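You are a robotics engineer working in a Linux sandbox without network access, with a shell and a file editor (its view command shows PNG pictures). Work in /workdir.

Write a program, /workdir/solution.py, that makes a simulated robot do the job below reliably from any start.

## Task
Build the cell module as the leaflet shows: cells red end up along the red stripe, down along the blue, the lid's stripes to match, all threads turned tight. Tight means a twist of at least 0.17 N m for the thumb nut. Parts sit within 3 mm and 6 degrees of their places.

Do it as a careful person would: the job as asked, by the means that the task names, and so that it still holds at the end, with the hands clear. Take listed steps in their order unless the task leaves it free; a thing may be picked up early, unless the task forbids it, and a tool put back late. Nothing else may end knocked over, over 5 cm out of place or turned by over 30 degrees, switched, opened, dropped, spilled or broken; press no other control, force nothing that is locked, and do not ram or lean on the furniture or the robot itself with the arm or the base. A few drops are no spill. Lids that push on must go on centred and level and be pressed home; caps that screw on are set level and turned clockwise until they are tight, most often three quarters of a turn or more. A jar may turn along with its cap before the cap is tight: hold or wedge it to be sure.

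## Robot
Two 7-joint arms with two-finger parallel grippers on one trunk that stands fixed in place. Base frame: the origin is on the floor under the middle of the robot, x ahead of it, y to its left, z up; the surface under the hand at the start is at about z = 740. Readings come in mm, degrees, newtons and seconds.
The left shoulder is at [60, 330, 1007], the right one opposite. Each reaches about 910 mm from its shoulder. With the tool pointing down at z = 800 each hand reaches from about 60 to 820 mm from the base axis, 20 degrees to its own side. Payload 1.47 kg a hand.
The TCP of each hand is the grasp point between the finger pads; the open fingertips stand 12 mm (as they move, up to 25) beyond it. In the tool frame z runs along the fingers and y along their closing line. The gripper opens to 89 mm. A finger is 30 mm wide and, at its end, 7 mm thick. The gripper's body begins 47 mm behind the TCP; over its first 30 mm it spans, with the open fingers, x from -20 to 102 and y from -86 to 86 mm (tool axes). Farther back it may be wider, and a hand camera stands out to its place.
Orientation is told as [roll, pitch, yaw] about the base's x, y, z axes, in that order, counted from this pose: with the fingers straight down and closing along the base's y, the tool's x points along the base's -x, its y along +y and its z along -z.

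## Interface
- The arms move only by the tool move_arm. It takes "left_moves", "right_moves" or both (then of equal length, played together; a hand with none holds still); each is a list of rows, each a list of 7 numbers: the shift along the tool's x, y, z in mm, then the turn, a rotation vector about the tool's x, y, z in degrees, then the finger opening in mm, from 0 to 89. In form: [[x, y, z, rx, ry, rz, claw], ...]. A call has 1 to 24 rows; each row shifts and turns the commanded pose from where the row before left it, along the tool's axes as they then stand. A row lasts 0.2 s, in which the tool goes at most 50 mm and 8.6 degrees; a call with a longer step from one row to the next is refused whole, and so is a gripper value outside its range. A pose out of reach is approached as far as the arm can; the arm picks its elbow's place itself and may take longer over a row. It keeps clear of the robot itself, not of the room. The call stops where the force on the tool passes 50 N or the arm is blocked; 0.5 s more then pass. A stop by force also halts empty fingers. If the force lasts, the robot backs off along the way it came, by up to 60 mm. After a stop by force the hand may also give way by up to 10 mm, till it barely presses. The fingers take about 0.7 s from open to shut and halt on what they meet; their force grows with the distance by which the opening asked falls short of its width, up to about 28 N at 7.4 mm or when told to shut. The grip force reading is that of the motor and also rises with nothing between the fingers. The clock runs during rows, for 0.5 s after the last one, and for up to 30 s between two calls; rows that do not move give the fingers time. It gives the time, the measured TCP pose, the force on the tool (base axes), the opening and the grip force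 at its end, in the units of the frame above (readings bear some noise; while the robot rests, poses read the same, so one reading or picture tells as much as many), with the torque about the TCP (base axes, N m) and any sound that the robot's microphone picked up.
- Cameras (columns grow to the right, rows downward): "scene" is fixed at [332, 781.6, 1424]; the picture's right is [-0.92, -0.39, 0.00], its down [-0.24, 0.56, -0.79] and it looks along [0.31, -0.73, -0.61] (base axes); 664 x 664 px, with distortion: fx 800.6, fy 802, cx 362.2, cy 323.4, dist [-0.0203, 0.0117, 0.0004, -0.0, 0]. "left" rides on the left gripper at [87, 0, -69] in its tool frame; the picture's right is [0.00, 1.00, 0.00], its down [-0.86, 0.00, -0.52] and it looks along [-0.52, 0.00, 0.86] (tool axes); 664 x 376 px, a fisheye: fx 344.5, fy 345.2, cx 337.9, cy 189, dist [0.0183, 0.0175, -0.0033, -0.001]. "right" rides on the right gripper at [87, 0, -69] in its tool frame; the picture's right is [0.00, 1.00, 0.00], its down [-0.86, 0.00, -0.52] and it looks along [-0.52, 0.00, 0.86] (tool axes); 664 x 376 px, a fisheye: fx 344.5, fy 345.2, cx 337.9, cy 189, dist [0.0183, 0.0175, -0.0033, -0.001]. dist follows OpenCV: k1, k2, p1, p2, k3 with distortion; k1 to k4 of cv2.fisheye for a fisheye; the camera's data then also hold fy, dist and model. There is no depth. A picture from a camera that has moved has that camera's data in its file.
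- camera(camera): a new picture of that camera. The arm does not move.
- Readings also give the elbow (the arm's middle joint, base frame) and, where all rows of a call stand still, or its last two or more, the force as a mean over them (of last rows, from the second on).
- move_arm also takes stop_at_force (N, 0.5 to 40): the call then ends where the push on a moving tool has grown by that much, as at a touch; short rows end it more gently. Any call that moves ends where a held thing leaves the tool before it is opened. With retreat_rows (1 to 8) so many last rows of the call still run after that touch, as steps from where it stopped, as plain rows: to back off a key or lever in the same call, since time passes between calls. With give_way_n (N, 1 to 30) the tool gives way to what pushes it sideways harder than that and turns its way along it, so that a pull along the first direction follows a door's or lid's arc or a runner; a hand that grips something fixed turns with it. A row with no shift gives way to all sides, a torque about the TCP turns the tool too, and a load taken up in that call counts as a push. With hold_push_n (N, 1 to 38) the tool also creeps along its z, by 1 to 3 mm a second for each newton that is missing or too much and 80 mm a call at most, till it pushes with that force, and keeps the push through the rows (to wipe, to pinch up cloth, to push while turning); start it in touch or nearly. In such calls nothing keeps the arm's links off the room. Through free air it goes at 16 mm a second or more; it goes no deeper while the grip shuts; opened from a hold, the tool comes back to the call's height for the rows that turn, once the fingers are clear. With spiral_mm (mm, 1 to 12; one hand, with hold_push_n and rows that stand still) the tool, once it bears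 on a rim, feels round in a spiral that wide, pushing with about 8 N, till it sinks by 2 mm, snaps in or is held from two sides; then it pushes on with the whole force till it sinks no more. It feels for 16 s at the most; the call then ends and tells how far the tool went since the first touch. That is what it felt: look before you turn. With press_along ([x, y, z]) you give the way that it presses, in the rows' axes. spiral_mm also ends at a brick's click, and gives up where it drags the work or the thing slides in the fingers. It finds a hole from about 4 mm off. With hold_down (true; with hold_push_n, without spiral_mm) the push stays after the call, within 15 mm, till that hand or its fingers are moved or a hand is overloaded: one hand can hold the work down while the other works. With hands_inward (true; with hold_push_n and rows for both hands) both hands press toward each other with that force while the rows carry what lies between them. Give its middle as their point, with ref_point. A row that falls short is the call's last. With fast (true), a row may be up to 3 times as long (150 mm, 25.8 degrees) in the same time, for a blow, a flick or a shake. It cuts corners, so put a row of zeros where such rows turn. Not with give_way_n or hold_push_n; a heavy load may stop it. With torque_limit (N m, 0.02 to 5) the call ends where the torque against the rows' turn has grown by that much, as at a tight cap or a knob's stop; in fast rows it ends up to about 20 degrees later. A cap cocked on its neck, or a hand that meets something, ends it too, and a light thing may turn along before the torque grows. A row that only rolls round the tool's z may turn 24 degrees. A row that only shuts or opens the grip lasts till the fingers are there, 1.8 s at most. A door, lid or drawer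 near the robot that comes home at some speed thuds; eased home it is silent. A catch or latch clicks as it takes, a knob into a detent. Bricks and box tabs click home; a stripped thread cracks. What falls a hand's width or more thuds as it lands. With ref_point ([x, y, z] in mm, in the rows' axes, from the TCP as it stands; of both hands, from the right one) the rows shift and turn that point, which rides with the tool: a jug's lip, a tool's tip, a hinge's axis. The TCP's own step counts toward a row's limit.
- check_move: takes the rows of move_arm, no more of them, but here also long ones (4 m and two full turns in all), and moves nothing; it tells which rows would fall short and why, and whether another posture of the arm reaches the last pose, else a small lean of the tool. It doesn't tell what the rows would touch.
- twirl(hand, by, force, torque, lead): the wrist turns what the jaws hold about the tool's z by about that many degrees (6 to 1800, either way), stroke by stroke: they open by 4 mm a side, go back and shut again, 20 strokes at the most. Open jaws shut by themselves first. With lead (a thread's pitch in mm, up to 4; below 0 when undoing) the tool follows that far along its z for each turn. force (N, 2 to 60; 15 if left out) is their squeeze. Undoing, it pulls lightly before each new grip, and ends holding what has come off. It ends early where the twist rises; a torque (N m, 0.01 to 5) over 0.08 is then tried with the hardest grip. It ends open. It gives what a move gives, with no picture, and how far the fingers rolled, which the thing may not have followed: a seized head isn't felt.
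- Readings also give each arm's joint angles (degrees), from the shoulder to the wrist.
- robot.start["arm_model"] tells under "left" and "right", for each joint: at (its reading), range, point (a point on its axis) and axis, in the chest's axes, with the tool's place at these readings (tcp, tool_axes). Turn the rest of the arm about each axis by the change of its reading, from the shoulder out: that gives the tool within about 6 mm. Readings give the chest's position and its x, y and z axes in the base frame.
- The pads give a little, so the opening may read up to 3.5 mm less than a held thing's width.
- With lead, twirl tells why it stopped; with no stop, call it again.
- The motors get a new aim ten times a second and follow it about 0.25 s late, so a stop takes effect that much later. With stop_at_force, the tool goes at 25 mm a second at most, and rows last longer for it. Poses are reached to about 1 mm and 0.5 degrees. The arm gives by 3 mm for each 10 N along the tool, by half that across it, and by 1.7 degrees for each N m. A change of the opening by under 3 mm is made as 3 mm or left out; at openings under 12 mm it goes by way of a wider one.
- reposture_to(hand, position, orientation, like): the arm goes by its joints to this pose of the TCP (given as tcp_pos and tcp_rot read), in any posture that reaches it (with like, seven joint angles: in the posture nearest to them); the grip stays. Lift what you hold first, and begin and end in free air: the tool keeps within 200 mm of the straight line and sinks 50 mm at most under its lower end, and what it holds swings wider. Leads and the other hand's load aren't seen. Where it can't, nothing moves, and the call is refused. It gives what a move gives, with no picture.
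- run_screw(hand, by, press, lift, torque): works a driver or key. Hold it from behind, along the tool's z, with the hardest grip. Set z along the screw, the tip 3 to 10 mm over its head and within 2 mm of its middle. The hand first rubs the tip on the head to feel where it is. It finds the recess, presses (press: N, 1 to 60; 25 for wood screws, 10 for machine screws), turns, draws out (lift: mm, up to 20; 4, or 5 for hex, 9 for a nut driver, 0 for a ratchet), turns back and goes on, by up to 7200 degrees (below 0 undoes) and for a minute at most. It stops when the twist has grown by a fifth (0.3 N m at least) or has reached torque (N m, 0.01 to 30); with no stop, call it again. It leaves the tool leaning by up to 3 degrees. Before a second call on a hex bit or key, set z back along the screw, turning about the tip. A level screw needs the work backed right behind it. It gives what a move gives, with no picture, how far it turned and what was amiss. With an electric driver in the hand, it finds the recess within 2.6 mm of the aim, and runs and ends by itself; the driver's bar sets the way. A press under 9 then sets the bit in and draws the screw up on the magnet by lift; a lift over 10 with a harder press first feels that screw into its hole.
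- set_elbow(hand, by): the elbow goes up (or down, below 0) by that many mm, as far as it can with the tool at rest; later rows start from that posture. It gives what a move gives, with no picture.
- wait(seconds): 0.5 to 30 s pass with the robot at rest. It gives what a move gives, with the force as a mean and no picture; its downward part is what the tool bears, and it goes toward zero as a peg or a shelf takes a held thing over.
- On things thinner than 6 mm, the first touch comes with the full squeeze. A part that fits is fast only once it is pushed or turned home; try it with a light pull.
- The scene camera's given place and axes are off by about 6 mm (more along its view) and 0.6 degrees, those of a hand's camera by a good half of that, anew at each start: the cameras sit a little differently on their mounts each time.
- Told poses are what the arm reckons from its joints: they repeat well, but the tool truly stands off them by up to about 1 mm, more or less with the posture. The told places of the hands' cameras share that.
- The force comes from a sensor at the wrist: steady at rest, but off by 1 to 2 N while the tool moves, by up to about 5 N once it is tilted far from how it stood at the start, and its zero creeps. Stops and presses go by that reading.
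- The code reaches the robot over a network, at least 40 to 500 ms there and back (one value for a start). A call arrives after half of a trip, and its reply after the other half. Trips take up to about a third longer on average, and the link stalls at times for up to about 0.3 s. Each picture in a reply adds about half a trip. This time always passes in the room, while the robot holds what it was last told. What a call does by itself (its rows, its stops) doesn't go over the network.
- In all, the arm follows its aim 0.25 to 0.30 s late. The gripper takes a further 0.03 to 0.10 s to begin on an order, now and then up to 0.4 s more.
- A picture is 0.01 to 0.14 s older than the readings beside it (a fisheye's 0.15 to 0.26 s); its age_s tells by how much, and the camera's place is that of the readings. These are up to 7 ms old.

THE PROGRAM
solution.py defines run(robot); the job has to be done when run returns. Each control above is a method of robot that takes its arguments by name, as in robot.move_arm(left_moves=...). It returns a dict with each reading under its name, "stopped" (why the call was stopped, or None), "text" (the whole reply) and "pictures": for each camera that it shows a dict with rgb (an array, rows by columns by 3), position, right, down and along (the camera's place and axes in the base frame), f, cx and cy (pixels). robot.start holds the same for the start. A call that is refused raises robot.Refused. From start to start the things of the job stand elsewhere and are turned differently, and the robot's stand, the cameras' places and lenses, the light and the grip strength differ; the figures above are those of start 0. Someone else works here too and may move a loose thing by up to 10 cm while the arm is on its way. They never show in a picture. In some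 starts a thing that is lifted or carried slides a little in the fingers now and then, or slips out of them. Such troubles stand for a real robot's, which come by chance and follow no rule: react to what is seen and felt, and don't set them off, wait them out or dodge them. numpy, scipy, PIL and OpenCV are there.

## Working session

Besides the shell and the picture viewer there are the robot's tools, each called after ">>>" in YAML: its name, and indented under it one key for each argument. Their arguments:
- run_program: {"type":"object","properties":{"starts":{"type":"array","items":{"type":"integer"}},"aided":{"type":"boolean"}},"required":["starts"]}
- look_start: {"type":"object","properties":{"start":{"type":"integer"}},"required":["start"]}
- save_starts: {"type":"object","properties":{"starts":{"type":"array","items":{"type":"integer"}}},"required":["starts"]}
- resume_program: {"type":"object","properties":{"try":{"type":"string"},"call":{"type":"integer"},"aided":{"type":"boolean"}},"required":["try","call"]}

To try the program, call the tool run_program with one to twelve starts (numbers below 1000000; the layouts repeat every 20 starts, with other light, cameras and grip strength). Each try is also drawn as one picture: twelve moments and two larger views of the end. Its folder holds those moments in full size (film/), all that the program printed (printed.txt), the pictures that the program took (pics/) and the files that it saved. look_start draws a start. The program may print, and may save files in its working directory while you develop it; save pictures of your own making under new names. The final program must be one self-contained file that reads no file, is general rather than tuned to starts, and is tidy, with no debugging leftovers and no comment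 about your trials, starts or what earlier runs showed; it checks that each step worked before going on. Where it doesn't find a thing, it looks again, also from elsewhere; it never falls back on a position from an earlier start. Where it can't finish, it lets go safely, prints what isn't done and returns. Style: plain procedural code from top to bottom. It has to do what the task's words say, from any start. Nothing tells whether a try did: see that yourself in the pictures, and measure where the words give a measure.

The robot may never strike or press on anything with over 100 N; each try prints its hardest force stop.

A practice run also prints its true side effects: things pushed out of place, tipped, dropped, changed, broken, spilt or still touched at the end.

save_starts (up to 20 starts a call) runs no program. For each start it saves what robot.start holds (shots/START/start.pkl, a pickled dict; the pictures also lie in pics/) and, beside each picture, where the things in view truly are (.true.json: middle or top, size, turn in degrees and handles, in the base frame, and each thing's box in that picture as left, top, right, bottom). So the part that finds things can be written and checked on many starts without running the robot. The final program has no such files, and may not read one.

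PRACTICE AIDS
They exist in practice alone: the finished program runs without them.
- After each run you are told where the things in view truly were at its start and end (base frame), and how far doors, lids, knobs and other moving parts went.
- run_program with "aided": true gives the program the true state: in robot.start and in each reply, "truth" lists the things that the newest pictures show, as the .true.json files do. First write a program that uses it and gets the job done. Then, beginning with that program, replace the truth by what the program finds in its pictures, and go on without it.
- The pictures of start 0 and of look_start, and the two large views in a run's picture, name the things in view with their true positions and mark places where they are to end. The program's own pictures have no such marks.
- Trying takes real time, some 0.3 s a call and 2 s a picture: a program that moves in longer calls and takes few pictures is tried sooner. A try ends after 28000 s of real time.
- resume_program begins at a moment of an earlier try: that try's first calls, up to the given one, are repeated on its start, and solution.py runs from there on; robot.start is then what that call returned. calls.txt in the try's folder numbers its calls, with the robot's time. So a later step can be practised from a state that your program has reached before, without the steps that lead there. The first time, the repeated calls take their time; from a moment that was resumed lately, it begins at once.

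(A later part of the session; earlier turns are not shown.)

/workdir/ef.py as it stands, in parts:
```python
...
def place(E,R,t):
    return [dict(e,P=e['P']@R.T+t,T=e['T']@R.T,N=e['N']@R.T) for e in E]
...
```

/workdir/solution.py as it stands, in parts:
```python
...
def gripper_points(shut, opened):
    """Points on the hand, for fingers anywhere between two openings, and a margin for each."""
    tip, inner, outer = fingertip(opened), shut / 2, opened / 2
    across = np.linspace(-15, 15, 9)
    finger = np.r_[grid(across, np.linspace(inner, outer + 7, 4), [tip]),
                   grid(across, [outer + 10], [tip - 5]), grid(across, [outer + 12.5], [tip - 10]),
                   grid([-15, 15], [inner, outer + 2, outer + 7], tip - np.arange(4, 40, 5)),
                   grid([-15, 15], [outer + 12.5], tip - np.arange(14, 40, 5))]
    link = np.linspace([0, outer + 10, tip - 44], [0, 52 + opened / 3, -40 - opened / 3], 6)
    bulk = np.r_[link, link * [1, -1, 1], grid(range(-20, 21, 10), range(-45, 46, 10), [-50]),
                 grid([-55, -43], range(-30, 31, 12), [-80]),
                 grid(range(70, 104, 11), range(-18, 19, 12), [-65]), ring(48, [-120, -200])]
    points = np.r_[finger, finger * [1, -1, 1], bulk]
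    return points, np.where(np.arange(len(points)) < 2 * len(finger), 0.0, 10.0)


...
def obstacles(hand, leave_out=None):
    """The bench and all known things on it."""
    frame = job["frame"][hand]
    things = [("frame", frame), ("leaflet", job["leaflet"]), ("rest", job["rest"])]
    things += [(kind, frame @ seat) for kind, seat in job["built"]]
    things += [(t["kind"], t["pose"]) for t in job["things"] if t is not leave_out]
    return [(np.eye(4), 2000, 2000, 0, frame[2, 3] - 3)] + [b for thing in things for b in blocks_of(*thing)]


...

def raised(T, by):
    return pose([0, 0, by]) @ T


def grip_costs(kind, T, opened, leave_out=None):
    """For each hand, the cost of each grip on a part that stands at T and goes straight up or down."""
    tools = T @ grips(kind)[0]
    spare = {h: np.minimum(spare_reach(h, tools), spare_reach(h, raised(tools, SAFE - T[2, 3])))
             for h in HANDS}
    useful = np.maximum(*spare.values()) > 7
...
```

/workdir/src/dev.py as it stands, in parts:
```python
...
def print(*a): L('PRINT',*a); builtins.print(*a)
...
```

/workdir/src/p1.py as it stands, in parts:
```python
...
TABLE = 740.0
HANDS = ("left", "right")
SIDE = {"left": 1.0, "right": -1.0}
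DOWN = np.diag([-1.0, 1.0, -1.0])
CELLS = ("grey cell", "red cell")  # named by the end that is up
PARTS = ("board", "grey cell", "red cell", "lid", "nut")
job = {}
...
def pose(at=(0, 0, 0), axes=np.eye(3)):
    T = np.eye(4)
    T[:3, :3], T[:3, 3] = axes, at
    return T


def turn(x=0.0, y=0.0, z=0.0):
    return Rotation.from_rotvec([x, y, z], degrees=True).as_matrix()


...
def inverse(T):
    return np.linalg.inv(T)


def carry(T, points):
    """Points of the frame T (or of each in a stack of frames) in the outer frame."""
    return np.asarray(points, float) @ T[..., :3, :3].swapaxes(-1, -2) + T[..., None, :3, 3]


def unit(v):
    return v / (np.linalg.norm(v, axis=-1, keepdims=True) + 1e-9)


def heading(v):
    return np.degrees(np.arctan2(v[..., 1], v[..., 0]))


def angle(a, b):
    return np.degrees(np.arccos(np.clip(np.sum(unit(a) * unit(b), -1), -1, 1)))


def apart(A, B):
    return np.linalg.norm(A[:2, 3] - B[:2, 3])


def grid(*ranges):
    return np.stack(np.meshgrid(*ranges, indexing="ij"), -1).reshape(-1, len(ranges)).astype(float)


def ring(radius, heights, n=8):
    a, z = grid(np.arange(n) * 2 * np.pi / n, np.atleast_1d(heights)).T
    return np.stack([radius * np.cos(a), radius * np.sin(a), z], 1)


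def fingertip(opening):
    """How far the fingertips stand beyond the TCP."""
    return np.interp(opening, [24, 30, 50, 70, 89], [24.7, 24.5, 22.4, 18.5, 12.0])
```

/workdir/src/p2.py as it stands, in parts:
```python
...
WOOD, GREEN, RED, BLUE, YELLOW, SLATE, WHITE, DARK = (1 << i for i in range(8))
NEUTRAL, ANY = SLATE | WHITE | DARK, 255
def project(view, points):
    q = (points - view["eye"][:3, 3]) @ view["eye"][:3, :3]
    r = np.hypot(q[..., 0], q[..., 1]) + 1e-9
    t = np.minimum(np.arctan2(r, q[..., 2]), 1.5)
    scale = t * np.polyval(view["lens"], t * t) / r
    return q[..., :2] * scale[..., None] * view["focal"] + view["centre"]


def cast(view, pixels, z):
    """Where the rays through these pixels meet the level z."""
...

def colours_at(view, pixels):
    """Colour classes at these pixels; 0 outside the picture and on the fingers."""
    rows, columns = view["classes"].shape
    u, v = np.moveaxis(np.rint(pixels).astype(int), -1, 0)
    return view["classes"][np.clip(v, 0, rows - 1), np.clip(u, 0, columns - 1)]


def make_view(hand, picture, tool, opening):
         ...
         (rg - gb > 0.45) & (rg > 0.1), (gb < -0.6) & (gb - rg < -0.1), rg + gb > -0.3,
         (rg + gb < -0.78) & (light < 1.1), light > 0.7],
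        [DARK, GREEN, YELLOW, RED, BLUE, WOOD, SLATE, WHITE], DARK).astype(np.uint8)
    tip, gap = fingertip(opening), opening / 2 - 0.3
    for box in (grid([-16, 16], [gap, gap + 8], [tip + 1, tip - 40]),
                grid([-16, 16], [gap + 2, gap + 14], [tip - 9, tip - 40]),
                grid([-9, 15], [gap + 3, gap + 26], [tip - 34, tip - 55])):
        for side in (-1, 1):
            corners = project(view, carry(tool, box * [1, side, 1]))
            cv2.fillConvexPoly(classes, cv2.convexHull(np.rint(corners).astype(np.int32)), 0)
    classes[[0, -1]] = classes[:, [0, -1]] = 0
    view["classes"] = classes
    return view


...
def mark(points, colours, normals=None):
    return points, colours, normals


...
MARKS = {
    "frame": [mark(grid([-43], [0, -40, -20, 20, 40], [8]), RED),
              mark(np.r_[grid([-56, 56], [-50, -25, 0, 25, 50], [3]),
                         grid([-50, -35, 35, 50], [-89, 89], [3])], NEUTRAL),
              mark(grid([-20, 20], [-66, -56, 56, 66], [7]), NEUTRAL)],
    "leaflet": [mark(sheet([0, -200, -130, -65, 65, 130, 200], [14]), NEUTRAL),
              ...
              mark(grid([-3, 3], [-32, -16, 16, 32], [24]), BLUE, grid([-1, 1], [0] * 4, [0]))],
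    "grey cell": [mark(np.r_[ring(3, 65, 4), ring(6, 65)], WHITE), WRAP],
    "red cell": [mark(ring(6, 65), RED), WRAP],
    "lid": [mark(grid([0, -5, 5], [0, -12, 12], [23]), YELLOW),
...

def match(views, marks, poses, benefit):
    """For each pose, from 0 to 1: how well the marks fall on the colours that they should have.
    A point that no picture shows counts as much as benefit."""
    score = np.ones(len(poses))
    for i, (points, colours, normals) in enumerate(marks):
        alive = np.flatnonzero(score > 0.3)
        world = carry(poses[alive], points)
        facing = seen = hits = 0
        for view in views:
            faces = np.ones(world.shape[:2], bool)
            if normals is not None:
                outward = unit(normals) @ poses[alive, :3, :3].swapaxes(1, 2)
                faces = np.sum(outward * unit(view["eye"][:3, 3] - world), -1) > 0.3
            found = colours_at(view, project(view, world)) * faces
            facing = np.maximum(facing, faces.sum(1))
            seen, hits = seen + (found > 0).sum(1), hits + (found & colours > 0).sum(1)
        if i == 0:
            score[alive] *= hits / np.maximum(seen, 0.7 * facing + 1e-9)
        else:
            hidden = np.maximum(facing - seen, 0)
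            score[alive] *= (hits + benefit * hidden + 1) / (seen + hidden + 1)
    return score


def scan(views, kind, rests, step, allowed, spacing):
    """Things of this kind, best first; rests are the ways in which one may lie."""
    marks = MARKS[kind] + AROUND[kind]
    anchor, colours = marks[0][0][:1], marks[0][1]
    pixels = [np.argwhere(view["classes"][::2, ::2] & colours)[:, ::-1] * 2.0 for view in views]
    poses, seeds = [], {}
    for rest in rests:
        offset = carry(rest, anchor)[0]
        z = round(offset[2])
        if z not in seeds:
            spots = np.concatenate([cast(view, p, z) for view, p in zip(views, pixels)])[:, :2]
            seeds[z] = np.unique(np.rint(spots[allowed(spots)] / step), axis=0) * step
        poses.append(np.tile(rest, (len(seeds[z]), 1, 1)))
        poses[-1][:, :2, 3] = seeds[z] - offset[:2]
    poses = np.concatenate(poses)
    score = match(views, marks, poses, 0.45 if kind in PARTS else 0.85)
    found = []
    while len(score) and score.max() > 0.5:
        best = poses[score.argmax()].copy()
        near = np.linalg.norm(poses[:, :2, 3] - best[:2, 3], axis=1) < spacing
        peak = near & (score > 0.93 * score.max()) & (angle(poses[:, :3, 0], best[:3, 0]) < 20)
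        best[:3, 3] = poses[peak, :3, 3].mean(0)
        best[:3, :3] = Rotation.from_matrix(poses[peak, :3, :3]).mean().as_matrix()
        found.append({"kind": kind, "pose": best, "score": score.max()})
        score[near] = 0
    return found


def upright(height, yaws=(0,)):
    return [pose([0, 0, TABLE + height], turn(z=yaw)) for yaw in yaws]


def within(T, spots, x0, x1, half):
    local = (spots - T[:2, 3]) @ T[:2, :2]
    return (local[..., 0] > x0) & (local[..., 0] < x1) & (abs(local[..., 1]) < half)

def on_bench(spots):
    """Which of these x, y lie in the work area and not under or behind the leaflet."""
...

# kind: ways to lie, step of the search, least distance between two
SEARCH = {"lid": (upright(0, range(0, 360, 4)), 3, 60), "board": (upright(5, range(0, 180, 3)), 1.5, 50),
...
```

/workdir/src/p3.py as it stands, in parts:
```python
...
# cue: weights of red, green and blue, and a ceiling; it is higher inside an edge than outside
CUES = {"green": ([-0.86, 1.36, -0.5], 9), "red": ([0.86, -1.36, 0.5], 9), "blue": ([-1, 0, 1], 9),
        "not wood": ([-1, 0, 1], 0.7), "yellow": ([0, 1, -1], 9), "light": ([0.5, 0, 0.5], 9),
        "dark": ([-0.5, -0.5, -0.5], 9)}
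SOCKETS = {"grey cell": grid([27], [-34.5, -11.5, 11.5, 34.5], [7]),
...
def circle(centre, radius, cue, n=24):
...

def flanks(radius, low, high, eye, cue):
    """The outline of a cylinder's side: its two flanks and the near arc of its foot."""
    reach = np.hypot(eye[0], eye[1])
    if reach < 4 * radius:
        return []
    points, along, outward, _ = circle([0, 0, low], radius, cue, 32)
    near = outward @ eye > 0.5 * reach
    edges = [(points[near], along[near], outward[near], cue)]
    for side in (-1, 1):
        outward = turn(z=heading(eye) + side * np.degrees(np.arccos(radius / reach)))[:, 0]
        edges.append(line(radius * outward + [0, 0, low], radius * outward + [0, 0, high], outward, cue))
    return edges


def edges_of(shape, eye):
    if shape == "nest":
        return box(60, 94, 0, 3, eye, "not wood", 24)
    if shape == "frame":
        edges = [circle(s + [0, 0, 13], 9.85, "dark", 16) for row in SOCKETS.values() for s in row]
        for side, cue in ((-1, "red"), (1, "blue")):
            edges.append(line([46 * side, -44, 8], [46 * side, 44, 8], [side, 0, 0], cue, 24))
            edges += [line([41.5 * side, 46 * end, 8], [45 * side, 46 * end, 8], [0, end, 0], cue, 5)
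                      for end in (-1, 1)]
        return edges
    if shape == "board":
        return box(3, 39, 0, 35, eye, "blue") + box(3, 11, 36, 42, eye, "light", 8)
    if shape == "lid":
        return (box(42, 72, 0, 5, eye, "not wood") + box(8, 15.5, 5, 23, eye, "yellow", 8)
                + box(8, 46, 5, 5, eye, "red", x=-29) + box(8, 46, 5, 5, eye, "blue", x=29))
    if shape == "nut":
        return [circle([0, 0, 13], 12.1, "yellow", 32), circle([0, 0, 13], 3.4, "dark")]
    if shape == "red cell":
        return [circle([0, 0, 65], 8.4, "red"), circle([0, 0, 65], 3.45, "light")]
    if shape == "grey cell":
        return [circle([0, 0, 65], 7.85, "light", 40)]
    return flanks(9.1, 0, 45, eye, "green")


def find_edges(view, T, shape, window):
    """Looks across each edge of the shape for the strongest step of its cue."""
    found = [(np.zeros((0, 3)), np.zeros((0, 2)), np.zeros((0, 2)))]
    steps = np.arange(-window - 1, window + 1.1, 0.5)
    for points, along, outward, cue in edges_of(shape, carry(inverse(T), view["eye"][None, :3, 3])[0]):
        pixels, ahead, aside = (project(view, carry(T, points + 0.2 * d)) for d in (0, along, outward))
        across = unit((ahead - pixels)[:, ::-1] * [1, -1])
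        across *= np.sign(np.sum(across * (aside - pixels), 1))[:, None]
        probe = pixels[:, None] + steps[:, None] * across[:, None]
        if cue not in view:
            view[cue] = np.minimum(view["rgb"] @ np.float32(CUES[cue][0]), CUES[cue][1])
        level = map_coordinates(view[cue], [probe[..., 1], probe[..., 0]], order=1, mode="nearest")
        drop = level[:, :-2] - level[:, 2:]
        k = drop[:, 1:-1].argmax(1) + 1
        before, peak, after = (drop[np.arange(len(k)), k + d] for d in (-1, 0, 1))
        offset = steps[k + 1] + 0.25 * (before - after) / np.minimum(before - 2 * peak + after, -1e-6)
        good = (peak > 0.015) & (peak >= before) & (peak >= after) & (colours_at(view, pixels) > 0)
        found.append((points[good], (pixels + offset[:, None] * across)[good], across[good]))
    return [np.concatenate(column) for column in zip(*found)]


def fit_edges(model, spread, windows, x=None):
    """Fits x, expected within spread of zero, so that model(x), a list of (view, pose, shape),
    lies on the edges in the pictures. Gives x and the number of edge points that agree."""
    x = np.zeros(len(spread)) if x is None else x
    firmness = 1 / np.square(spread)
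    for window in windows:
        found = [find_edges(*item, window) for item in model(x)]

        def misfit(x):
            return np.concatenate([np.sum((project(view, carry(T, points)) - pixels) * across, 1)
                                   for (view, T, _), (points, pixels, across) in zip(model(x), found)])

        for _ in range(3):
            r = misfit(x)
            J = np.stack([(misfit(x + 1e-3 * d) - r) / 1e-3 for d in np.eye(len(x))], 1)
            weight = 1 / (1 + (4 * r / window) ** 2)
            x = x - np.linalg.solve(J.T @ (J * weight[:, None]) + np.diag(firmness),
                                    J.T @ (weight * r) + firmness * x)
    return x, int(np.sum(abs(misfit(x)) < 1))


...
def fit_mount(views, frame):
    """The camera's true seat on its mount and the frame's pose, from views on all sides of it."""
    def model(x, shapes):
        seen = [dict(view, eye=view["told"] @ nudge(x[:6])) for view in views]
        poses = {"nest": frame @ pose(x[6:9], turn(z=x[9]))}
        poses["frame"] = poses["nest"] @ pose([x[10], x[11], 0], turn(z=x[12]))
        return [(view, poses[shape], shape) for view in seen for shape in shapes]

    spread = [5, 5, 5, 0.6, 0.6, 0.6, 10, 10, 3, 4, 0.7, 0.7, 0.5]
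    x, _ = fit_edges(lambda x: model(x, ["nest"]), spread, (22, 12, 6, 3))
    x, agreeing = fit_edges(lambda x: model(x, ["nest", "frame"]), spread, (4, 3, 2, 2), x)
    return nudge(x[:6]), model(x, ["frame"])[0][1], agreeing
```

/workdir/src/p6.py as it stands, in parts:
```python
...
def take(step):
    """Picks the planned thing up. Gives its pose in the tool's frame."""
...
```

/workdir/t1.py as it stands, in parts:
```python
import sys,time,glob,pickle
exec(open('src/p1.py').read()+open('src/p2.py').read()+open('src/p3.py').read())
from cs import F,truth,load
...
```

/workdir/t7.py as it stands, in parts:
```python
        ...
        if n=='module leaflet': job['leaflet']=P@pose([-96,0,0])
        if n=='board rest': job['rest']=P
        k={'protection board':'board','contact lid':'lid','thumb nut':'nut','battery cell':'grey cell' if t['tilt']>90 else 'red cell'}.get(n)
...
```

```bash
cd /workdir; cp -r src src_v1; python3 - <<'E'
p=open('src/p2.py').read()
# --- helpers shared by all masks
p=p.replace('''def colours_at(view, pixels):
    """Colour classes at these pixels; 0 outside the picture and on the fingers."""
    rows, columns = view["classes"].shape
    u, v = np.moveaxis(np.rint(pixels).astype(int), -1, 0)
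    return view["classes"][np.clip(v, 0, rows - 1), np.clip(u, 0, columns - 1)]
''','''def read(image, pixels):
    u, v = np.moveaxis(np.rint(pixels).astype(int), -1, 0)
    return image[np.clip(v, 0, len(image) - 1), np.clip(u, 0, image.shape[1] - 1)]


def colours_at(view, points):
    """Colour classes where these points show; 0 outside the picture and on the fingers."""
    return read(view["classes"], project(view, points))


def cover(image, view, points, value):
    cv2.fillConvexPoly(image, cv2.convexHull(np.rint(project(view, points)).astype(np.int32)), value)
''')
p=p.replace('''            corners = project(view, carry(tool, box * [1, side, 1]))
            cv2.fillConvexPoly(classes, cv2.convexHull(np.rint(corners).astype(np.int32)), 0)
''','''            cover(classes, view, carry(tool, box * [1, side, 1]), 0)
''')
i=p.index('def match('); j=p.index('def scan(')
p=p[:i]+'''def facing(view, poses, points, normals, least):
    """Which of the points, given in the base frame for each pose, are turned toward the eye."""
    if normals is None:
        return np.ones(points.shape[:2], bool)
    outward = unit(np.asarray(normals, float)) @ poses[:, :3, :3].swapaxes(1, 2)
    return np.sum(outward * unit(view["eye"][:3, 3] - points), -1) > least


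def match(views, marks, poses, benefit):
    """For each pose, from 0 to 1: how well the marks fall on the colours that they should have.
    A point that no picture shows counts as much as benefit."""
    score = np.ones(len(poses))
    for i, (points, colours, normals) in enumerate(marks):
        alive = np.flatnonzero(score > 0.3)
        world = carry(poses[alive], points)
        wanted = seen = hits = 0
        for view in views:
            faces = facing(view, poses[alive], world, normals, 0.3)
            found = colours_at(view, world) * faces
            wanted = np.maximum(wanted, faces.sum(1))
            seen, hits = seen + (found > 0).sum(1), hits + (found & colours > 0).sum(1)
        if i == 0:
            score[alive] *= hits / np.maximum(seen, 0.7 * len(points))
        else:
            hidden = np.maximum(wanted - seen, 0)
            score[alive] *= (hits + benefit * hidden + 1) / (seen + hidden + 1)
    return score


def shows(views, marks, T):
    """How well the pictures show the marks at the pose T, give or take a little."""
    near = np.array([pose(shift) @ T for shift in grid([-1.5, 0, 1.5], [-1.5, 0, 1.5], [-3, 0, 3])])
    return match(views, marks, near, 0.85).max()


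'''+p[j:]
p=p.replace('found.append({"kind": kind, "pose": best, "score": score.max()})','found.append({"kind": kind, "pose": best, "score": score.max(), "askew": False})')
i=p.index('# kind: ways to lie')
p=p[:i]+'''# ---------------------------------------------------------------- keeping stock of the loose parts

# kind: ways to stand, step of the search, least distance between two
SEARCH = {"lid": (upright(0, range(0, 360, 4)), 3, 60), "board": (upright(3, range(0, 180, 3)), 1.5, 50),
          "red cell": (upright(3), 1.5, 16), "grey cell": (upright(3), 1.5, 16), "nut": (upright(0), 1.5, 20)}


def known(*kinds):
    return [thing for thing in job["things"] if thing["kind"] in kinds]


def forget(things):
    job["things"] = [t for t in job["things"] if not any(t is thing for thing in things)]


def everything(hand, leave_out=None):
    """Kind and pose of each known thing."""
    frame = job["frame"][hand]
    return ([("frame", frame), *job["fixtures"]] + [(kind, frame @ seat) for kind, seat in job["built"]]
            + [(t["kind"], t["pose"]) for t in job["things"] if t is not leave_out])


def loose_place(kind, spots):
    """Which of these x, y a part that stands free may have: on the bench, off the frame and the lid."""
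    frame = job["frame"][job["hand"]]
    good = on_bench(spots) & ~within(frame, spots, -58, 58, 92)
    good &= np.linalg.norm(spots - frame[:2, 3], axis=-1) < 600
    for lid in known("lid") if kind != "lid" else ():
        good &= ~within(lid["pose"], spots, -46, 46, 76)
    return good


def sight(view, thing):
    """The line from the thing's top to the eye."""
    return view["eye"][:3, 3] - carry(thing["pose"], MARKS[thing["kind"]][0][0]).mean(0)


def in_plain_view(view, thing):
    top = carry(thing["pose"], MARKS[thing["kind"]][0][0])
    margin = top.mean(0) + ring(16, 0)
    return angle(sight(view, thing), UP) < 45 and colours_at(view, np.r_[top, margin]).all()


def take_stock(view):
    """Brings the list of standing parts up to date with a picture; a better view of one counts more."""
    for kind, (rests, step, spacing) in SEARCH.items():
        found = scan([view], kind, rests, step, lambda spots: loose_place(kind, spots), spacing)
        forget([old for old in known(kind) if not old["askew"] and in_plain_view(view, old)
                and all(apart(old["pose"], new["pose"]) > spacing for new in found)])
        for new in found:
            ray = sight(view, new)
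            behind = (view["eye"][:3, 3] - ray * (view["eye"][2, 3] - TABLE) / ray[2])[:2]
            if new["score"] < 0.78 or angle(ray, UP) > 56 or (kind == "board" and not loose_place(kind, behind)):
                continue
            new["doubt"] = ray @ ray / ray[2] / new["score"] ** 4
            twins = [old for old in known(kind) if apart(old["pose"], new["pose"]) < spacing + 15 * old["askew"]]
            if all(not old["askew"] and (new["doubt"] < 1.3 * old["doubt"] or in_plain_view(view, old)
                                         and apart(old["pose"], new["pose"]) > 8) for old in twins):
                forget(twins)
                job["things"].append(new)
    forget([t for t in job["things"] if not t["askew"] and not loose_place(t["kind"], t["pose"][:2, 3])])


def cell_blocks():
    """The poses that the wooden block may have, told by the cells that stand in its holes."""
    holes = grid([-60, -20, 20, 60], [-26, 26], [0])
    cells = np.array([cell["pose"][:3, 3] * [1, 1, 0] + TABLE * UP for cell in known(*CELLS)]).reshape(-1, 3)
    poses = np.array([pose(cell, turn(z=yaw)) @ pose(-hole)
                      for cell in cells for hole in holes for yaw in range(0, 180, 3)]).reshape(-1, 4, 4)
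    misses = np.linalg.norm(carry(poses, holes)[:, :, None] - cells, axis=-1).min(1)
    score = np.exp(-(misses / 8) ** 2).sum(1)
    found = []
    for i in np.argsort(-score):
        if score[i] > max(score.max() - 0.3, 2.5) and all(apart(poses[i], T) > 15 for T in found):
            found.append(poses[i])
    return found


# ---------------------------------------------------------------- finding what has fallen

def cell_skin(top, bottom):
    return [mark(ring(9.2, [1, 14, 26, 39, 51, 64], 12), GREEN, ring(1, [0] * 6, 12)),
            mark(ring(6, 65), top, [UP]), mark(ring(6, 0), bottom, [-UP])]


# marks that hold however a part lies; the first has its telling colour
SKIN = {
    "board": [mark(grid([-3, 3], np.linspace(-38, 38, 7), [1, 12, 23, 34]), BLUE, grid([-1, 1], [0] * 28, [0])),
              mark(grid([0], np.linspace(-9, 9, 6), [42]), WHITE, [UP]),
              mark(grid([0], np.linspace(-9, 9, 6), [0]), BLUE | DARK, [-UP])],
    "grey cell": cell_skin(ANY - RED - GREEN, RED | DARK),
    "red cell": cell_skin(RED | DARK, ANY - RED - GREEN),
    "lid": [mark(grid([-7, 0, 7], [-14, 0, 14], [7, 22]), YELLOW), *MARKS["lid"][1:],
            mark(grid([-41, 41], [-71, -60, 60, 71], [5]), NEUTRAL)],
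    "nut": [mark(ring(11.7, [0.5, 12.5], 16), YELLOW)],
}
MIDDLE = {"board": 17.5, "grey cell": 32.5, "red cell": 32.5, "lid": 14, "nut": 6.5}
# colour: the kinds that show it, and the corners of the piece that does
PATCHES = {GREEN: [(CELLS, ring(11.5, [0, 65], 12))],
           BLUE: [(("board",), grid([-5, 5], [-41, 41], [0, 42])), (("lid",), grid([18, 40], [-49, 49], [5])),
                  (("frame",), grid([37, 49], [-48, 48], [8]))],
           YELLOW: [(("nut",), ring(14, [0, 14])), (("lid",), grid([-10, 10], [-18, 18], [5, 24]))]}


def upside_down(kind):
    return pose([0, 0, 2 * MIDDLE[kind]], turn(y=180))


def corners(kind, T):
    return carry(T, np.concatenate([points for points, _, _ in SKIN[kind]]))


def evidence(view, colours):
    """1 where the picture shows these colours, a half where it is hidden or a known thing has them."""
    claimed = np.zeros_like(view["classes"])
    things = everything(view["hand"])
    for kinds, points in PATCHES.get(colours, ()):
        for T in (T for kind, T in things if kind in kinds):
            cover(claimed, view, carry(T, points), 1)
    for T in (T for kind, T in things if kind in CELLS and colours == GREEN and T[2, 2] > 0.95):
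        cover(claimed, view, carry(T, ring(7, 65)), 0)
    return np.float32((view["classes"] & colours > 0) * (1 - 0.5 * claimed) + 0.5 * (view["classes"] == 0))


def strays(view, kind):
    """Spots where the picture shows this kind's colour and no known thing explains it."""
    mask = cv2.morphologyEx(np.uint8(evidence(view, SKIN[kind][0][1]) > 0.9), cv2.MORPH_OPEN, np.ones((3, 3)))
    _, _, stats, centres = cv2.connectedComponentsWithStats(mask)
    return [spot for i in np.argsort(-stats[1:, 4]) + 1 for spot in cast(view, centres[[i]], TABLE + 15)
            if on_bench(spot[:2]) and stats[i, 4] * np.sum(((spot - view["eye"][:3, 3]) / view["focal"][0]) ** 2) > 100]


def locate(views, kind, spot):
    """The pose near the spot, however tilted, that best explains the pictures, and its score.
    Random poses are tried, and the best of them are shaken less and less."""
    dice, foot = np.random.default_rng(0), pose([0, 0, -MIDDLE[kind]])
    levels = [[cv2.GaussianBlur(evidence(view, colours), (0, 0), 1) for view in views]
              for _, colours, _ in SKIN[kind]]

    def score(poses):
        total = count = sunk = 0
        for i, (points, _, normals) in enumerate(SKIN[kind]):
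            world = carry(poses, points)
            sunk = np.maximum(sunk, TABLE - 1 - world[..., 2].min(1))
            for view, level in zip(views, levels[i]):
                faces = facing(view, poses, world, normals, 0.3 if i else 0)
                total, count = total + (read(level, project(view, world)) * faces).sum(1), count + faces.sum(1)
        return total / count - 0.03 * sunk

    def shaken(poses, shift, tilt):
        steps = np.tile(np.eye(4), (len(poses), 1, 1))
        steps[:, :3, 3] = dice.normal(0, shift, (len(poses), 3))
        steps[:, :3, :3] = Rotation.from_rotvec(dice.normal(0, tilt, (len(poses), 3)), degrees=True).as_matrix()
        return poses @ inverse(foot) @ steps @ foot

    points = grid(range(-90, 91, 5), range(-90, 91, 5), range(3, 112, 4)) + [*spot[:2], TABLE]
    seeds = points[np.argsort(-sum(read(level, project(view, points)) for view, level in zip(views, levels[0])))]
    poses = shaken(np.array([pose(seeds[i % 150], turn(z=dice.uniform(0, 360)) @ turn(y=tilt)) @ foot
                             for i, tilt in enumerate(dice.choice([0, 0, 90, 90, 90], 4000))]), 2, 15)
    for size in np.geomspace(6, 0.25, 14):
        best = poses[np.argsort(-score(poses))[:30]]
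        poses = np.r_[best, best @ upside_down(kind), shaken(np.repeat(best, 25, 0), size, 2 * size)]
    scores = score(poses)
    return poses[scores.argmax()], scores.max()


'''
open('src/p2.py','w').write(p)
p=open('src/p1.py').read()
p=p.replace('DOWN = np.diag([-1.0, 1.0, -1.0])\n','UP = np.array([0.0, 0.0, 1.0])\nDOWN = np.diag([-1.0, 1.0, -1.0])  # the axes of a tool that points down\n')
p=p.replace('''def apart(A, B):''','''def raised(T, by):
    return pose([0, 0, by]) @ T


def spun(yaw):
    return pose(axes=turn(z=yaw))


def apart(A, B):''')
open('src/p1.py','w').write(p)
p=open('src/p3.py').read()
p=p.replace("(colours_at(view, pixels) > 0)","(read(view[\"classes\"], pixels) > 0)")
i=p.index('def flanks('); j=p.index('def edges_of(')
p=p[:i]+p[j:]
p=p.replace('''    if shape == "grey cell":
        return [circle([0, 0, 65], 7.85, "light", 40)]
    return flanks(9.1, 0, 45, eye, "green")
''','''    return [circle([0, 0, 65], 7.85, "light", 40)]
''').replace('CUES = {"green": ([-0.86, 1.36, -0.5], 9), "red": ([0.86, -1.36, 0.5], 9), "blue": ([-1, 0, 1], 9),\n        "not wood": ([-1, 0, 1], 0.7), "yellow": ([0, 1, -1], 9), "light": ([0.5, 0, 0.5], 9),\n        "dark": ([-0.5, -0.5, -0.5], 9)}','CUES = {"red": ([0.86, -1.36, 0.5], 9), "blue": ([-1, 0, 1], 9), "not wood": ([-1, 0, 1], 0.7),\n        "yellow": ([0, 1, -1], 9), "light": ([0.5, 0, 0.5], 9), "dark": ([-0.5, -0.5, -0.5], 9)}')
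p=p.replace("Gives x and the number of edge points that agree.","Gives x and, for each entry, how many edge points agree.")
p=p.replace("    return x, int(np.sum(abs(misfit(x)) < 1))","    ends = np.cumsum([len(points) for points, _, _ in found])\n    return x, [int(part.sum()) for part in np.split(abs(misfit(x)) < 1, ends[:-1])]")
p=p.replace('[0][1], agreeing\n','[0][1], sum(agreeing)\n')
open('src/p3.py','w').write(p)
E
cat > src/p4.py <<'E'
# ---------------------------------------------------------------- reach and room

SAFE = TABLE + 108  # what travels above this level clears the studs and every part
TOUCH = 200  # the cost of a pose in which the hand touches something
# upright blocks in a thing's frame: x, y, half x, half y, rounding, top
BLOCKS = {"board": [(0, 0, 3, 39, 0, 42)],
          "grey cell": [(0, 0, 0, 0, 9.2, 65)],
          "red cell": [(0, 0, 0, 0, 9.2, 65)],
          "lid": [(0, 0, 42, 72, 0, 5), (0, 0, 8, 16, 0, 23)],
          "nut": [(0, 0, 0, 0, 12, 13)],
          "board rest": [(0, 0, 25, 30, 0, 5), (0, 0, 11, 30, 0, 17)],
          "cell block": [(0, 0, 82, 46, 0, 22)],
          "frame": [(0, 0, 60, 94, 0, 3), (0, 0, 47, 72, 0, 8)]
          + [(x, y, 13, 13, 0, 12) for x in (-42, 42) for y in (-67, 67)]
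          + [(x, 0, 11.5, 47, 0, 20) for x in (-27.5, 27.5)] + [(0, y, 7, 6, 0, 34) for y in (-38, 38)]
          + [(0, y, 0, 0, r, top) for y in (-61, 61) for r, top in ((6.5, 72), (3, 93))],
          "leaflet": [(100 + x / 2, 0, 100 - x / 2, 210, 8, 1.73 * (x + 20)) for x in range(0, 140, 19)]}


def shoulder(hand):
    return np.array([60, 330 * SIDE[hand], 1007])


def wrist_of(hand, T):
    """For tool poses, with the elbow up: the wrist as seen from the shoulder, the forearm's
    direction, and the direction in which the flange is offset from the wrist."""
    z = T[..., :3, 2]
    wrist = flange = T[..., :3, 3] - 246.8 * z - shoulder(hand)
    for _ in range(4):
        span = np.linalg.norm(wrist, axis=-1, keepdims=True)
        bend = np.arccos(np.clip((351.2 ** 2 + span ** 2 - 297.7 ** 2) / (702.4 * span), -1, 1))
        slope = np.arcsin(wrist[..., 2:] / span) - bend - np.radians(12.75)
        forearm = unit(wrist * [1, 1, 0]) * np.cos(slope) + np.sin(slope) * UP
        offset = unit(forearm - z * np.sum(forearm * z, -1, keepdims=True))
        wrist = flange - 76 * offset
    return wrist, forearm, offset


def spare_reach(hand, T):
    """How much farther the arm could stretch at these tool poses; below zero also where the
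    wrist would be straight or near the stop of its last joint."""
    wrist, forearm, offset = wrist_of(hand, T)
    free = ((angle(forearm, T[..., :3, 2]) > 18) & (angle(offset, wrist * [1, 1, 0]) < 75)
            & (angle(T[..., :3, 0], -offset) > 17) & (angle(T[..., :3, 2], -UP) < 68))
    return np.where(free, 648.8 - np.linalg.norm(wrist, axis=-1), -1)


def tool_yaw(hand, T):
    """The tool's turn about the vertical, counted on from the stop of the last joint."""
    wrist, _, offset = wrist_of(hand, T)
    x, y, z = np.moveaxis(T[..., :3, :3], -1, 0)
    roll = np.degrees(np.arctan2(np.sum(offset * y, -1), -np.sum(offset * x, -1)))
    rough = heading(wrist) + (-roll) % 360
    level_x = x + (z - UP) * x[..., 2:] / (1 - z[..., 2:])
    return rough + (heading(-level_x) - rough + 180) % 360 - 180


def gripper_points(shut, opened):
    """Points on the hand, for fingers anywhere between two openings, and a margin for each."""
    tip, inner, outer = fingertip(opened), shut / 2, opened / 2
    across = np.linspace(-15, 15, 9)
    finger = np.r_[grid(across, np.linspace(inner, outer + 7, 4), [tip]),
                   grid(across, [outer + 10], [tip - 5]), grid(across, [outer + 12.5], [tip - 10]),
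                   grid([-15, 15], [inner, outer + 2, outer + 7], tip - np.arange(4, 40, 5)),
                   grid([-15, 15], [outer + 12.5], tip - np.arange(14, 40, 5))]
    link = np.linspace([0, outer + 10, tip - 44], [0, 52 + opened / 3, -40 - opened / 3], 6)
    bulk = np.r_[link, link * [1, -1, 1], grid(range(-20, 21, 10), range(-45, 46, 10), [-50]),
                 grid([-55, -43], range(-30, 31, 12), [-80]),
                 grid(range(70, 104, 11), range(-18, 19, 12), [-65]), ring(48, range(-100, -260, -25), 10)]
    points = np.r_[finger, finger * [1, -1, 1], bulk]
    return points, np.where(np.arange(len(points)) < 2 * len(finger), 0.0, 10.0)


def blocks_of(kind, T):
    """A thing as upright blocks: pose, half x, half y, rounding, level of the top."""
    if T[2, 2] > 0.99:
        return [(T @ pose([x, y, 0]), *size, T[2, 3] + top) for x, y, *size, top in BLOCKS[kind]]
    axes = turn(z=heading(T[:3, 1 if kind in ("board", "lid") else 2]))
    points = corners(kind, T) @ axes
    low, high = points.min(0), points.max(0)
    return [(pose(axes @ (low + high) / 2, axes), *(high - low)[:2] / 2, 0, high[2])]


def obstacles(leave_out=None):
    """The bench and all known things on it."""
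    return [(np.eye(4), 2000, 2000, 0, TABLE - 3)] + [
        block for thing in everything(job["hand"], leave_out) for block in blocks_of(*thing)]


def gaps(points, block):
    """How far each point is from the block; below zero inside it."""
    T, half_x, half_y, rounding, top = block
    outside = abs((points[..., :2] - T[:2, 3]) @ T[:2, :2]) - [half_x, half_y]
    beside = np.linalg.norm(np.maximum(outside, 0), axis=-1) + np.minimum(outside.max(-1), 0) - rounding
    above = points[..., 2] - top
    return np.hypot(np.maximum(beside, 0), np.maximum(above, 0)) + np.minimum(np.maximum(beside, above), 0)


def crowding(tools, shut, opened, blocks):
    """A cost for each tool pose that grows as the hand nears things."""
    points, margin = gripper_points(shut, opened)
    points = carry(tools, points)
    cost = np.zeros(len(tools))
    for block in blocks:
        near = np.flatnonzero(gaps(tools[:, :3, 3] * [1, 1, 0], block) < 130 + 200 * (1 + tools[:, 2, 2]))
        low = points[near, :, 2].min(0, initial=np.inf) < block[-1] + 25
        gap = np.min(gaps(points[near][:, low], block) - margin[low], -1, initial=99)
        cost[near] += np.where(gap > 0.5, 25 * np.exp(-abs(gap) / 2.5) + 3 * np.exp(-abs(gap) / 12),
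                               TOUCH - 30 * gap)
    return cost


def tool_costs(tools, rise, shut, opened, leave_out=None):
    """For each hand, the cost of going straight down to each tool pose from rise above it.
    Poses like those that have failed cost more."""
    spare = {h: np.minimum(spare_reach(h, tools), spare_reach(h, raised(tools, rise))) for h in HANDS}
    useful = np.maximum(*spare.values()) > 7
    room = np.full(useful.shape, np.inf)
    room[useful] = crowding(tools[useful], shut, opened, obstacles(leave_out))
    for failed in job["failed"]:
        unlike = np.linalg.norm((tools - failed)[..., :3, :] * [30, 30, 30, 1], axis=(-2, -1))
        room += 25 * np.exp(-unlike / 15)
    return {h: np.where(spare[h] > 7, room + 12 * np.exp(-abs(spare[h]) / 12), np.inf) for h in HANDS}


# ---------------------------------------------------------------- choosing grips

# width in the fingers, opening to take and to let go, height of the fingertips over the underside
HOLD = {"board": (6, 26, 16, 25), "grey cell": (18.4, 31, 24, 46), "red cell": (18.4, 31, 24, 46),
        "lid": (16, 34, 26, 7), "nut": (24, 40, 32, 3)}
# a part on its side: half its thickness, its turns about its own z, and the ways to hold it there,
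# each with the fingers' yaw, width, opening and shifts from the middle
SIDE_HOLD = {"board": (3, (0, 180), [(0, 78, 89, (0, -8, 8)), (90, 38, 58, (0, -26, 26))]),
             "nut": (12, range(0, 360, 15), [(0, 24, 36, (0,))]), "lid": (0, (), []),
             **dict.fromkeys(CELLS, (9.2, range(0, 360, 15), [(0, 18.4, 30, (0, -12, 12, -24, 24))]))}


def finger_grip(lean, shift, level, width):
    """The tool over the origin, closing along y and leaning about that line, its lowest corner at level."""
    axes, low_side = DOWN @ turn(y=lean), 1 if lean >= 0 else -1
    corner = [low_side * (15 - abs(lean) / 4) + shift, 0, level]
    return pose(corner + axes @ [15 * low_side, 0, -fingertip(width)], axes)


def grips(kind):
    """Tool poses in the frame of a standing part, by lean and shift (first axis) and by yaw, with
    their costs. Leaning lets the hand reach farther with the part upright."""
    yaws = np.array([spun(yaw) for yaw in ((90, 270) if kind in ("board", "lid") else range(0, 360, 15))])
    options = grid(range(-15, 36, 5), (0, -3, 3)) if kind in CELLS else grid(range(-20, 26, 5), (0,))
    lean, shift = options.T
    poses = np.array([yaws @ finger_grip(*option, HOLD[kind][3], HOLD[kind][0]) for option in options])
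    return poses, 0.35 * abs(lean) + 0.012 * lean ** 2 + 0.7 * abs(shift) + 2 * (lean < 0)


def lowest(kind, T):
    return T[2, 3] if T[2, 2] > 0.9999 else corners(kind, T)[:, 2].min()


def grip_costs(kind, T, opened, leave_out=None):
    return tool_costs(T @ grips(kind)[0], SAFE - T[2, 3], HOLD[kind][0], opened, leave_out)


def plan_building(thing, take, seat, put):
    """The best hand and grip for a thing, given the grips' costs where it stands and at its seat."""
    kind = thing["kind"]
    poses, costs = grips(kind)
    best = {"cost": np.inf}
    for hand in HANDS:
        start, end = (tool_yaw(hand, T @ poses) for T in (thing["pose"], job["frame"][hand] @ seat))
        total = costs[:, None, None] + take[hand][:, :, None] + put[hand][:, None, :]
        total += 0.015 * abs(start[:, :, None] - end[:, None, :]) + 1.5 * (hand != job["hand"])
        total += 20 * (1 - thing["score"])
        if kind == "lid":
            total[:, [0, 1], [1, 0]] = np.inf
        option, first, last = np.unravel_index(total.argmin(), total.shape)
        if total.min() < best["cost"]:
            best = {"cost": total.min(), "thing": thing, "hand": hand, "grip": poses[option, first],
                    "hold": HOLD[kind][:3], "spin": poses[option, last] @ inverse(poses[option, first])}
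    return best


def free_spots(kind):
    """A few places on bare wood with room all round, each with a cost; between the hands is best."""
    frame = job["frame"][job["hand"]]
    spots = grid(range(300, 700, 20), range(-320, 321, 20), [frame[2, 3]])
    room = np.min([gaps(spots - 9 * UP, block) for block in obstacles()[1:]], 0)
    around = spots[:, None] + np.r_[ring(30, 0), ring(70, 0), ring(110, 0)]
    bare = np.any([read((view["classes"] == WOOD) & (view["rgb"][..., 1] > 0.5), project(view, around))
                   for view in job["overview"]], 0)
    bare |= np.any([gaps(around - 9 * UP, block) < 25 for block in obstacles()[1:]], 0)
    cost = (0.03 * np.hypot(spots[:, 0] - 480, spots[:, 1]) + 200 * (1 - bare.mean(1))
            + 0.1 * np.maximum(130 - room, 0) + 10 * np.maximum((100 if kind == "lid" else 58) - room, 0))
    found = []
    for i in np.argsort(cost):
        if len(found) < 5 and all(np.linalg.norm(spots[i] - spot) > 70 for spot, _ in found):
            found.append((spots[i], cost[i]))
    return found


def plan_setting_down(hand, kind, grip, hold, lying, spots):
    """The cost and the pose of the best free place for a part in this grip. The part is stood up
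    if the grip allows it; else it is laid so that it can be stood up with the next grip."""
    standing = angle(grip[:3, 2], -UP) < 50
    if not standing and lying is None:
        return np.inf, None
    places = np.array([pose(spot) @ spun(yaw) for spot, _ in spots for yaw in range(0, 360, 15)])
    costs = np.repeat([cost for _, cost in spots], 24)
    if not standing:
        _, width, opened, _ = SIDE_HOLD[kind][2][0]
        again = tool_costs(places @ spun(180) @ finger_grip(55, 0, 1.5, width), SAFE - TABLE, width, opened)
        places, costs = places @ lying, costs + 40 + np.minimum(*again.values())
    costs = costs + tool_costs(places @ grip, SAFE - TABLE, hold[0], hold[2])[hand]
    return costs.min(), places[costs.argmin()]


def grip_sets(thing):
    """All grips on a thing, in sets: tool poses in its frame, their costs, the widths, and for grips
    from the side the part's pose when it is laid down."""
    kind = thing["kind"]
    poses, costs = grips(kind)
    sets = [(poses.reshape(-1, 4, 4), np.repeat(costs, poses.shape[1]), HOLD[kind][:3], None)]
    half, rolls, holds = SIDE_HOLD[kind]
    for roll in rolls if thing["askew"] else ():
        side = spun(roll) @ pose([-half, 0, MIDDLE[kind]], turn(y=90))
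        for yaw, width, opened, shifts in holds:
            options = grid((yaw, yaw + 180), (-45, -30, -15, 0, 15, 30, 45, 55, 65), shifts)
            poses = np.array([side @ spun(y) @ finger_grip(lean, shift, min(half / 4, 1.5), width)
                              for y, lean, shift in options])
            costs = 0.1 * abs(options[:, 1]) + 0.3 * abs(options[:, 2]) + 0.05 * yaw
            sets.append((poses, costs, (width, opened, opened), inverse(side)))
    return sets


def plan_setting_aside(thing):
    """The best hand and grip to take a thing from where it is to a free place."""
    kind, T = thing["kind"], thing["pose"]
    options = []
    for poses, costs, hold, lying in grip_sets(thing):
        tools = T @ poses
        slant = np.degrees(np.arcsin(np.clip(abs(tools[:, 2, 1]), 0, 1)))
        fit = np.flatnonzero(slant < 40)
        takes = tool_costs(tools[fit], SAFE - lowest(kind, T), *hold[:2], thing)
        for hand in HANDS:
            total = takes[hand] + (costs + 0.4 * slant)[fit] + 5 * (hand != job["hand"])
            options += [{"cost": cost, "thing": thing, "hand": hand, "grip": grip, "hold": hold, "lying": lying}
                        for cost, grip in zip(total, poses[fit]) if cost < 3 * TOUCH]
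    options.sort(key=lambda step: step["cost"] + 40 * (angle(step["grip"][:3, 2], -UP) > 50))
    spots = free_spots(kind)
    for step in options[:20]:
        cost, step["place"] = plan_setting_down(step["hand"], kind, step["grip"], step["hold"], step["lying"], spots)
        step["cost"] += cost
    return min(options[:20], key=lambda step: step["cost"], default={"cost": np.inf})


E
python3 - <<'E'
exec(open('/workdir/dv.py').read())
# tool_yaw against the plain definition
rng=np.random.default_rng(0)
for i in range(12):
    h=HANDS[i%2]; tilt=np.r_[rng.normal(0,25,2),0]; yaw=rng.uniform(-180,180)
    T=pose([500,rng.uniform(-200,200),850],turn(*tilt)@turn(z=yaw)@DOWN)
    b=heading(T[:3,3]-246.8*T[:3,2]-shoulder(h))
    w,f,o=wrist_of(h,T); x,y,z=T[:3,:3].T; roll=np.degrees(np.arctan2(o@y,-o@x))
    print(h,tilt,'old %.1f new %.1f rough %.1f'%(b+(yaw-b)%360,tool_yaw(h,T),heading(w)+(-roll)%360), spare_reach(h,T))
E
```

```text
left [ 3.1 -3.3  0. ] old 194.8 new 194.8 rough 196.5 32.940834007083936
right [-13.4   9.    0. ] old 398.4 new 398.4 rough 397.7 -1.0
left [-17.6 -31.6   0. ] old 113.7 new 113.7 rough 161.3 -1.0
right [-58.1  -5.5   0. ] old 82.7 new 82.7 rough 67.2 116.06269365582159
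left [-13.6  -7.9   0. ] old 287.9 new 287.9 rough 278.1 210.15879428540995
right [-3.2 34.2  0. ] old 61.4 new 61.4 rough 60.4 4.85544387614766
left [22.6  2.4  0. ] old 179.0 new 179.0 rough 192.0 204.98712953458426
right [-11.4   5.5   0. ] old 67.8 new 67.8 rough 64.4 141.88382096341388
left [-4.  13.5  0. ] old 9.1 new 9.1 rough 3.7 84.08737512709251
right [-16.3  -3.2   0. ] old 156.3 new 156.3 rough 146.1 167.12865890357233
left [-31.5  37.8   0. ] old 33.9 new 33.9 rough 18.5 68.18072316751011
right [ 6.6 -7.8  0. ] old 261.8 new 261.8 rough 261.6 181.01998258019938
```

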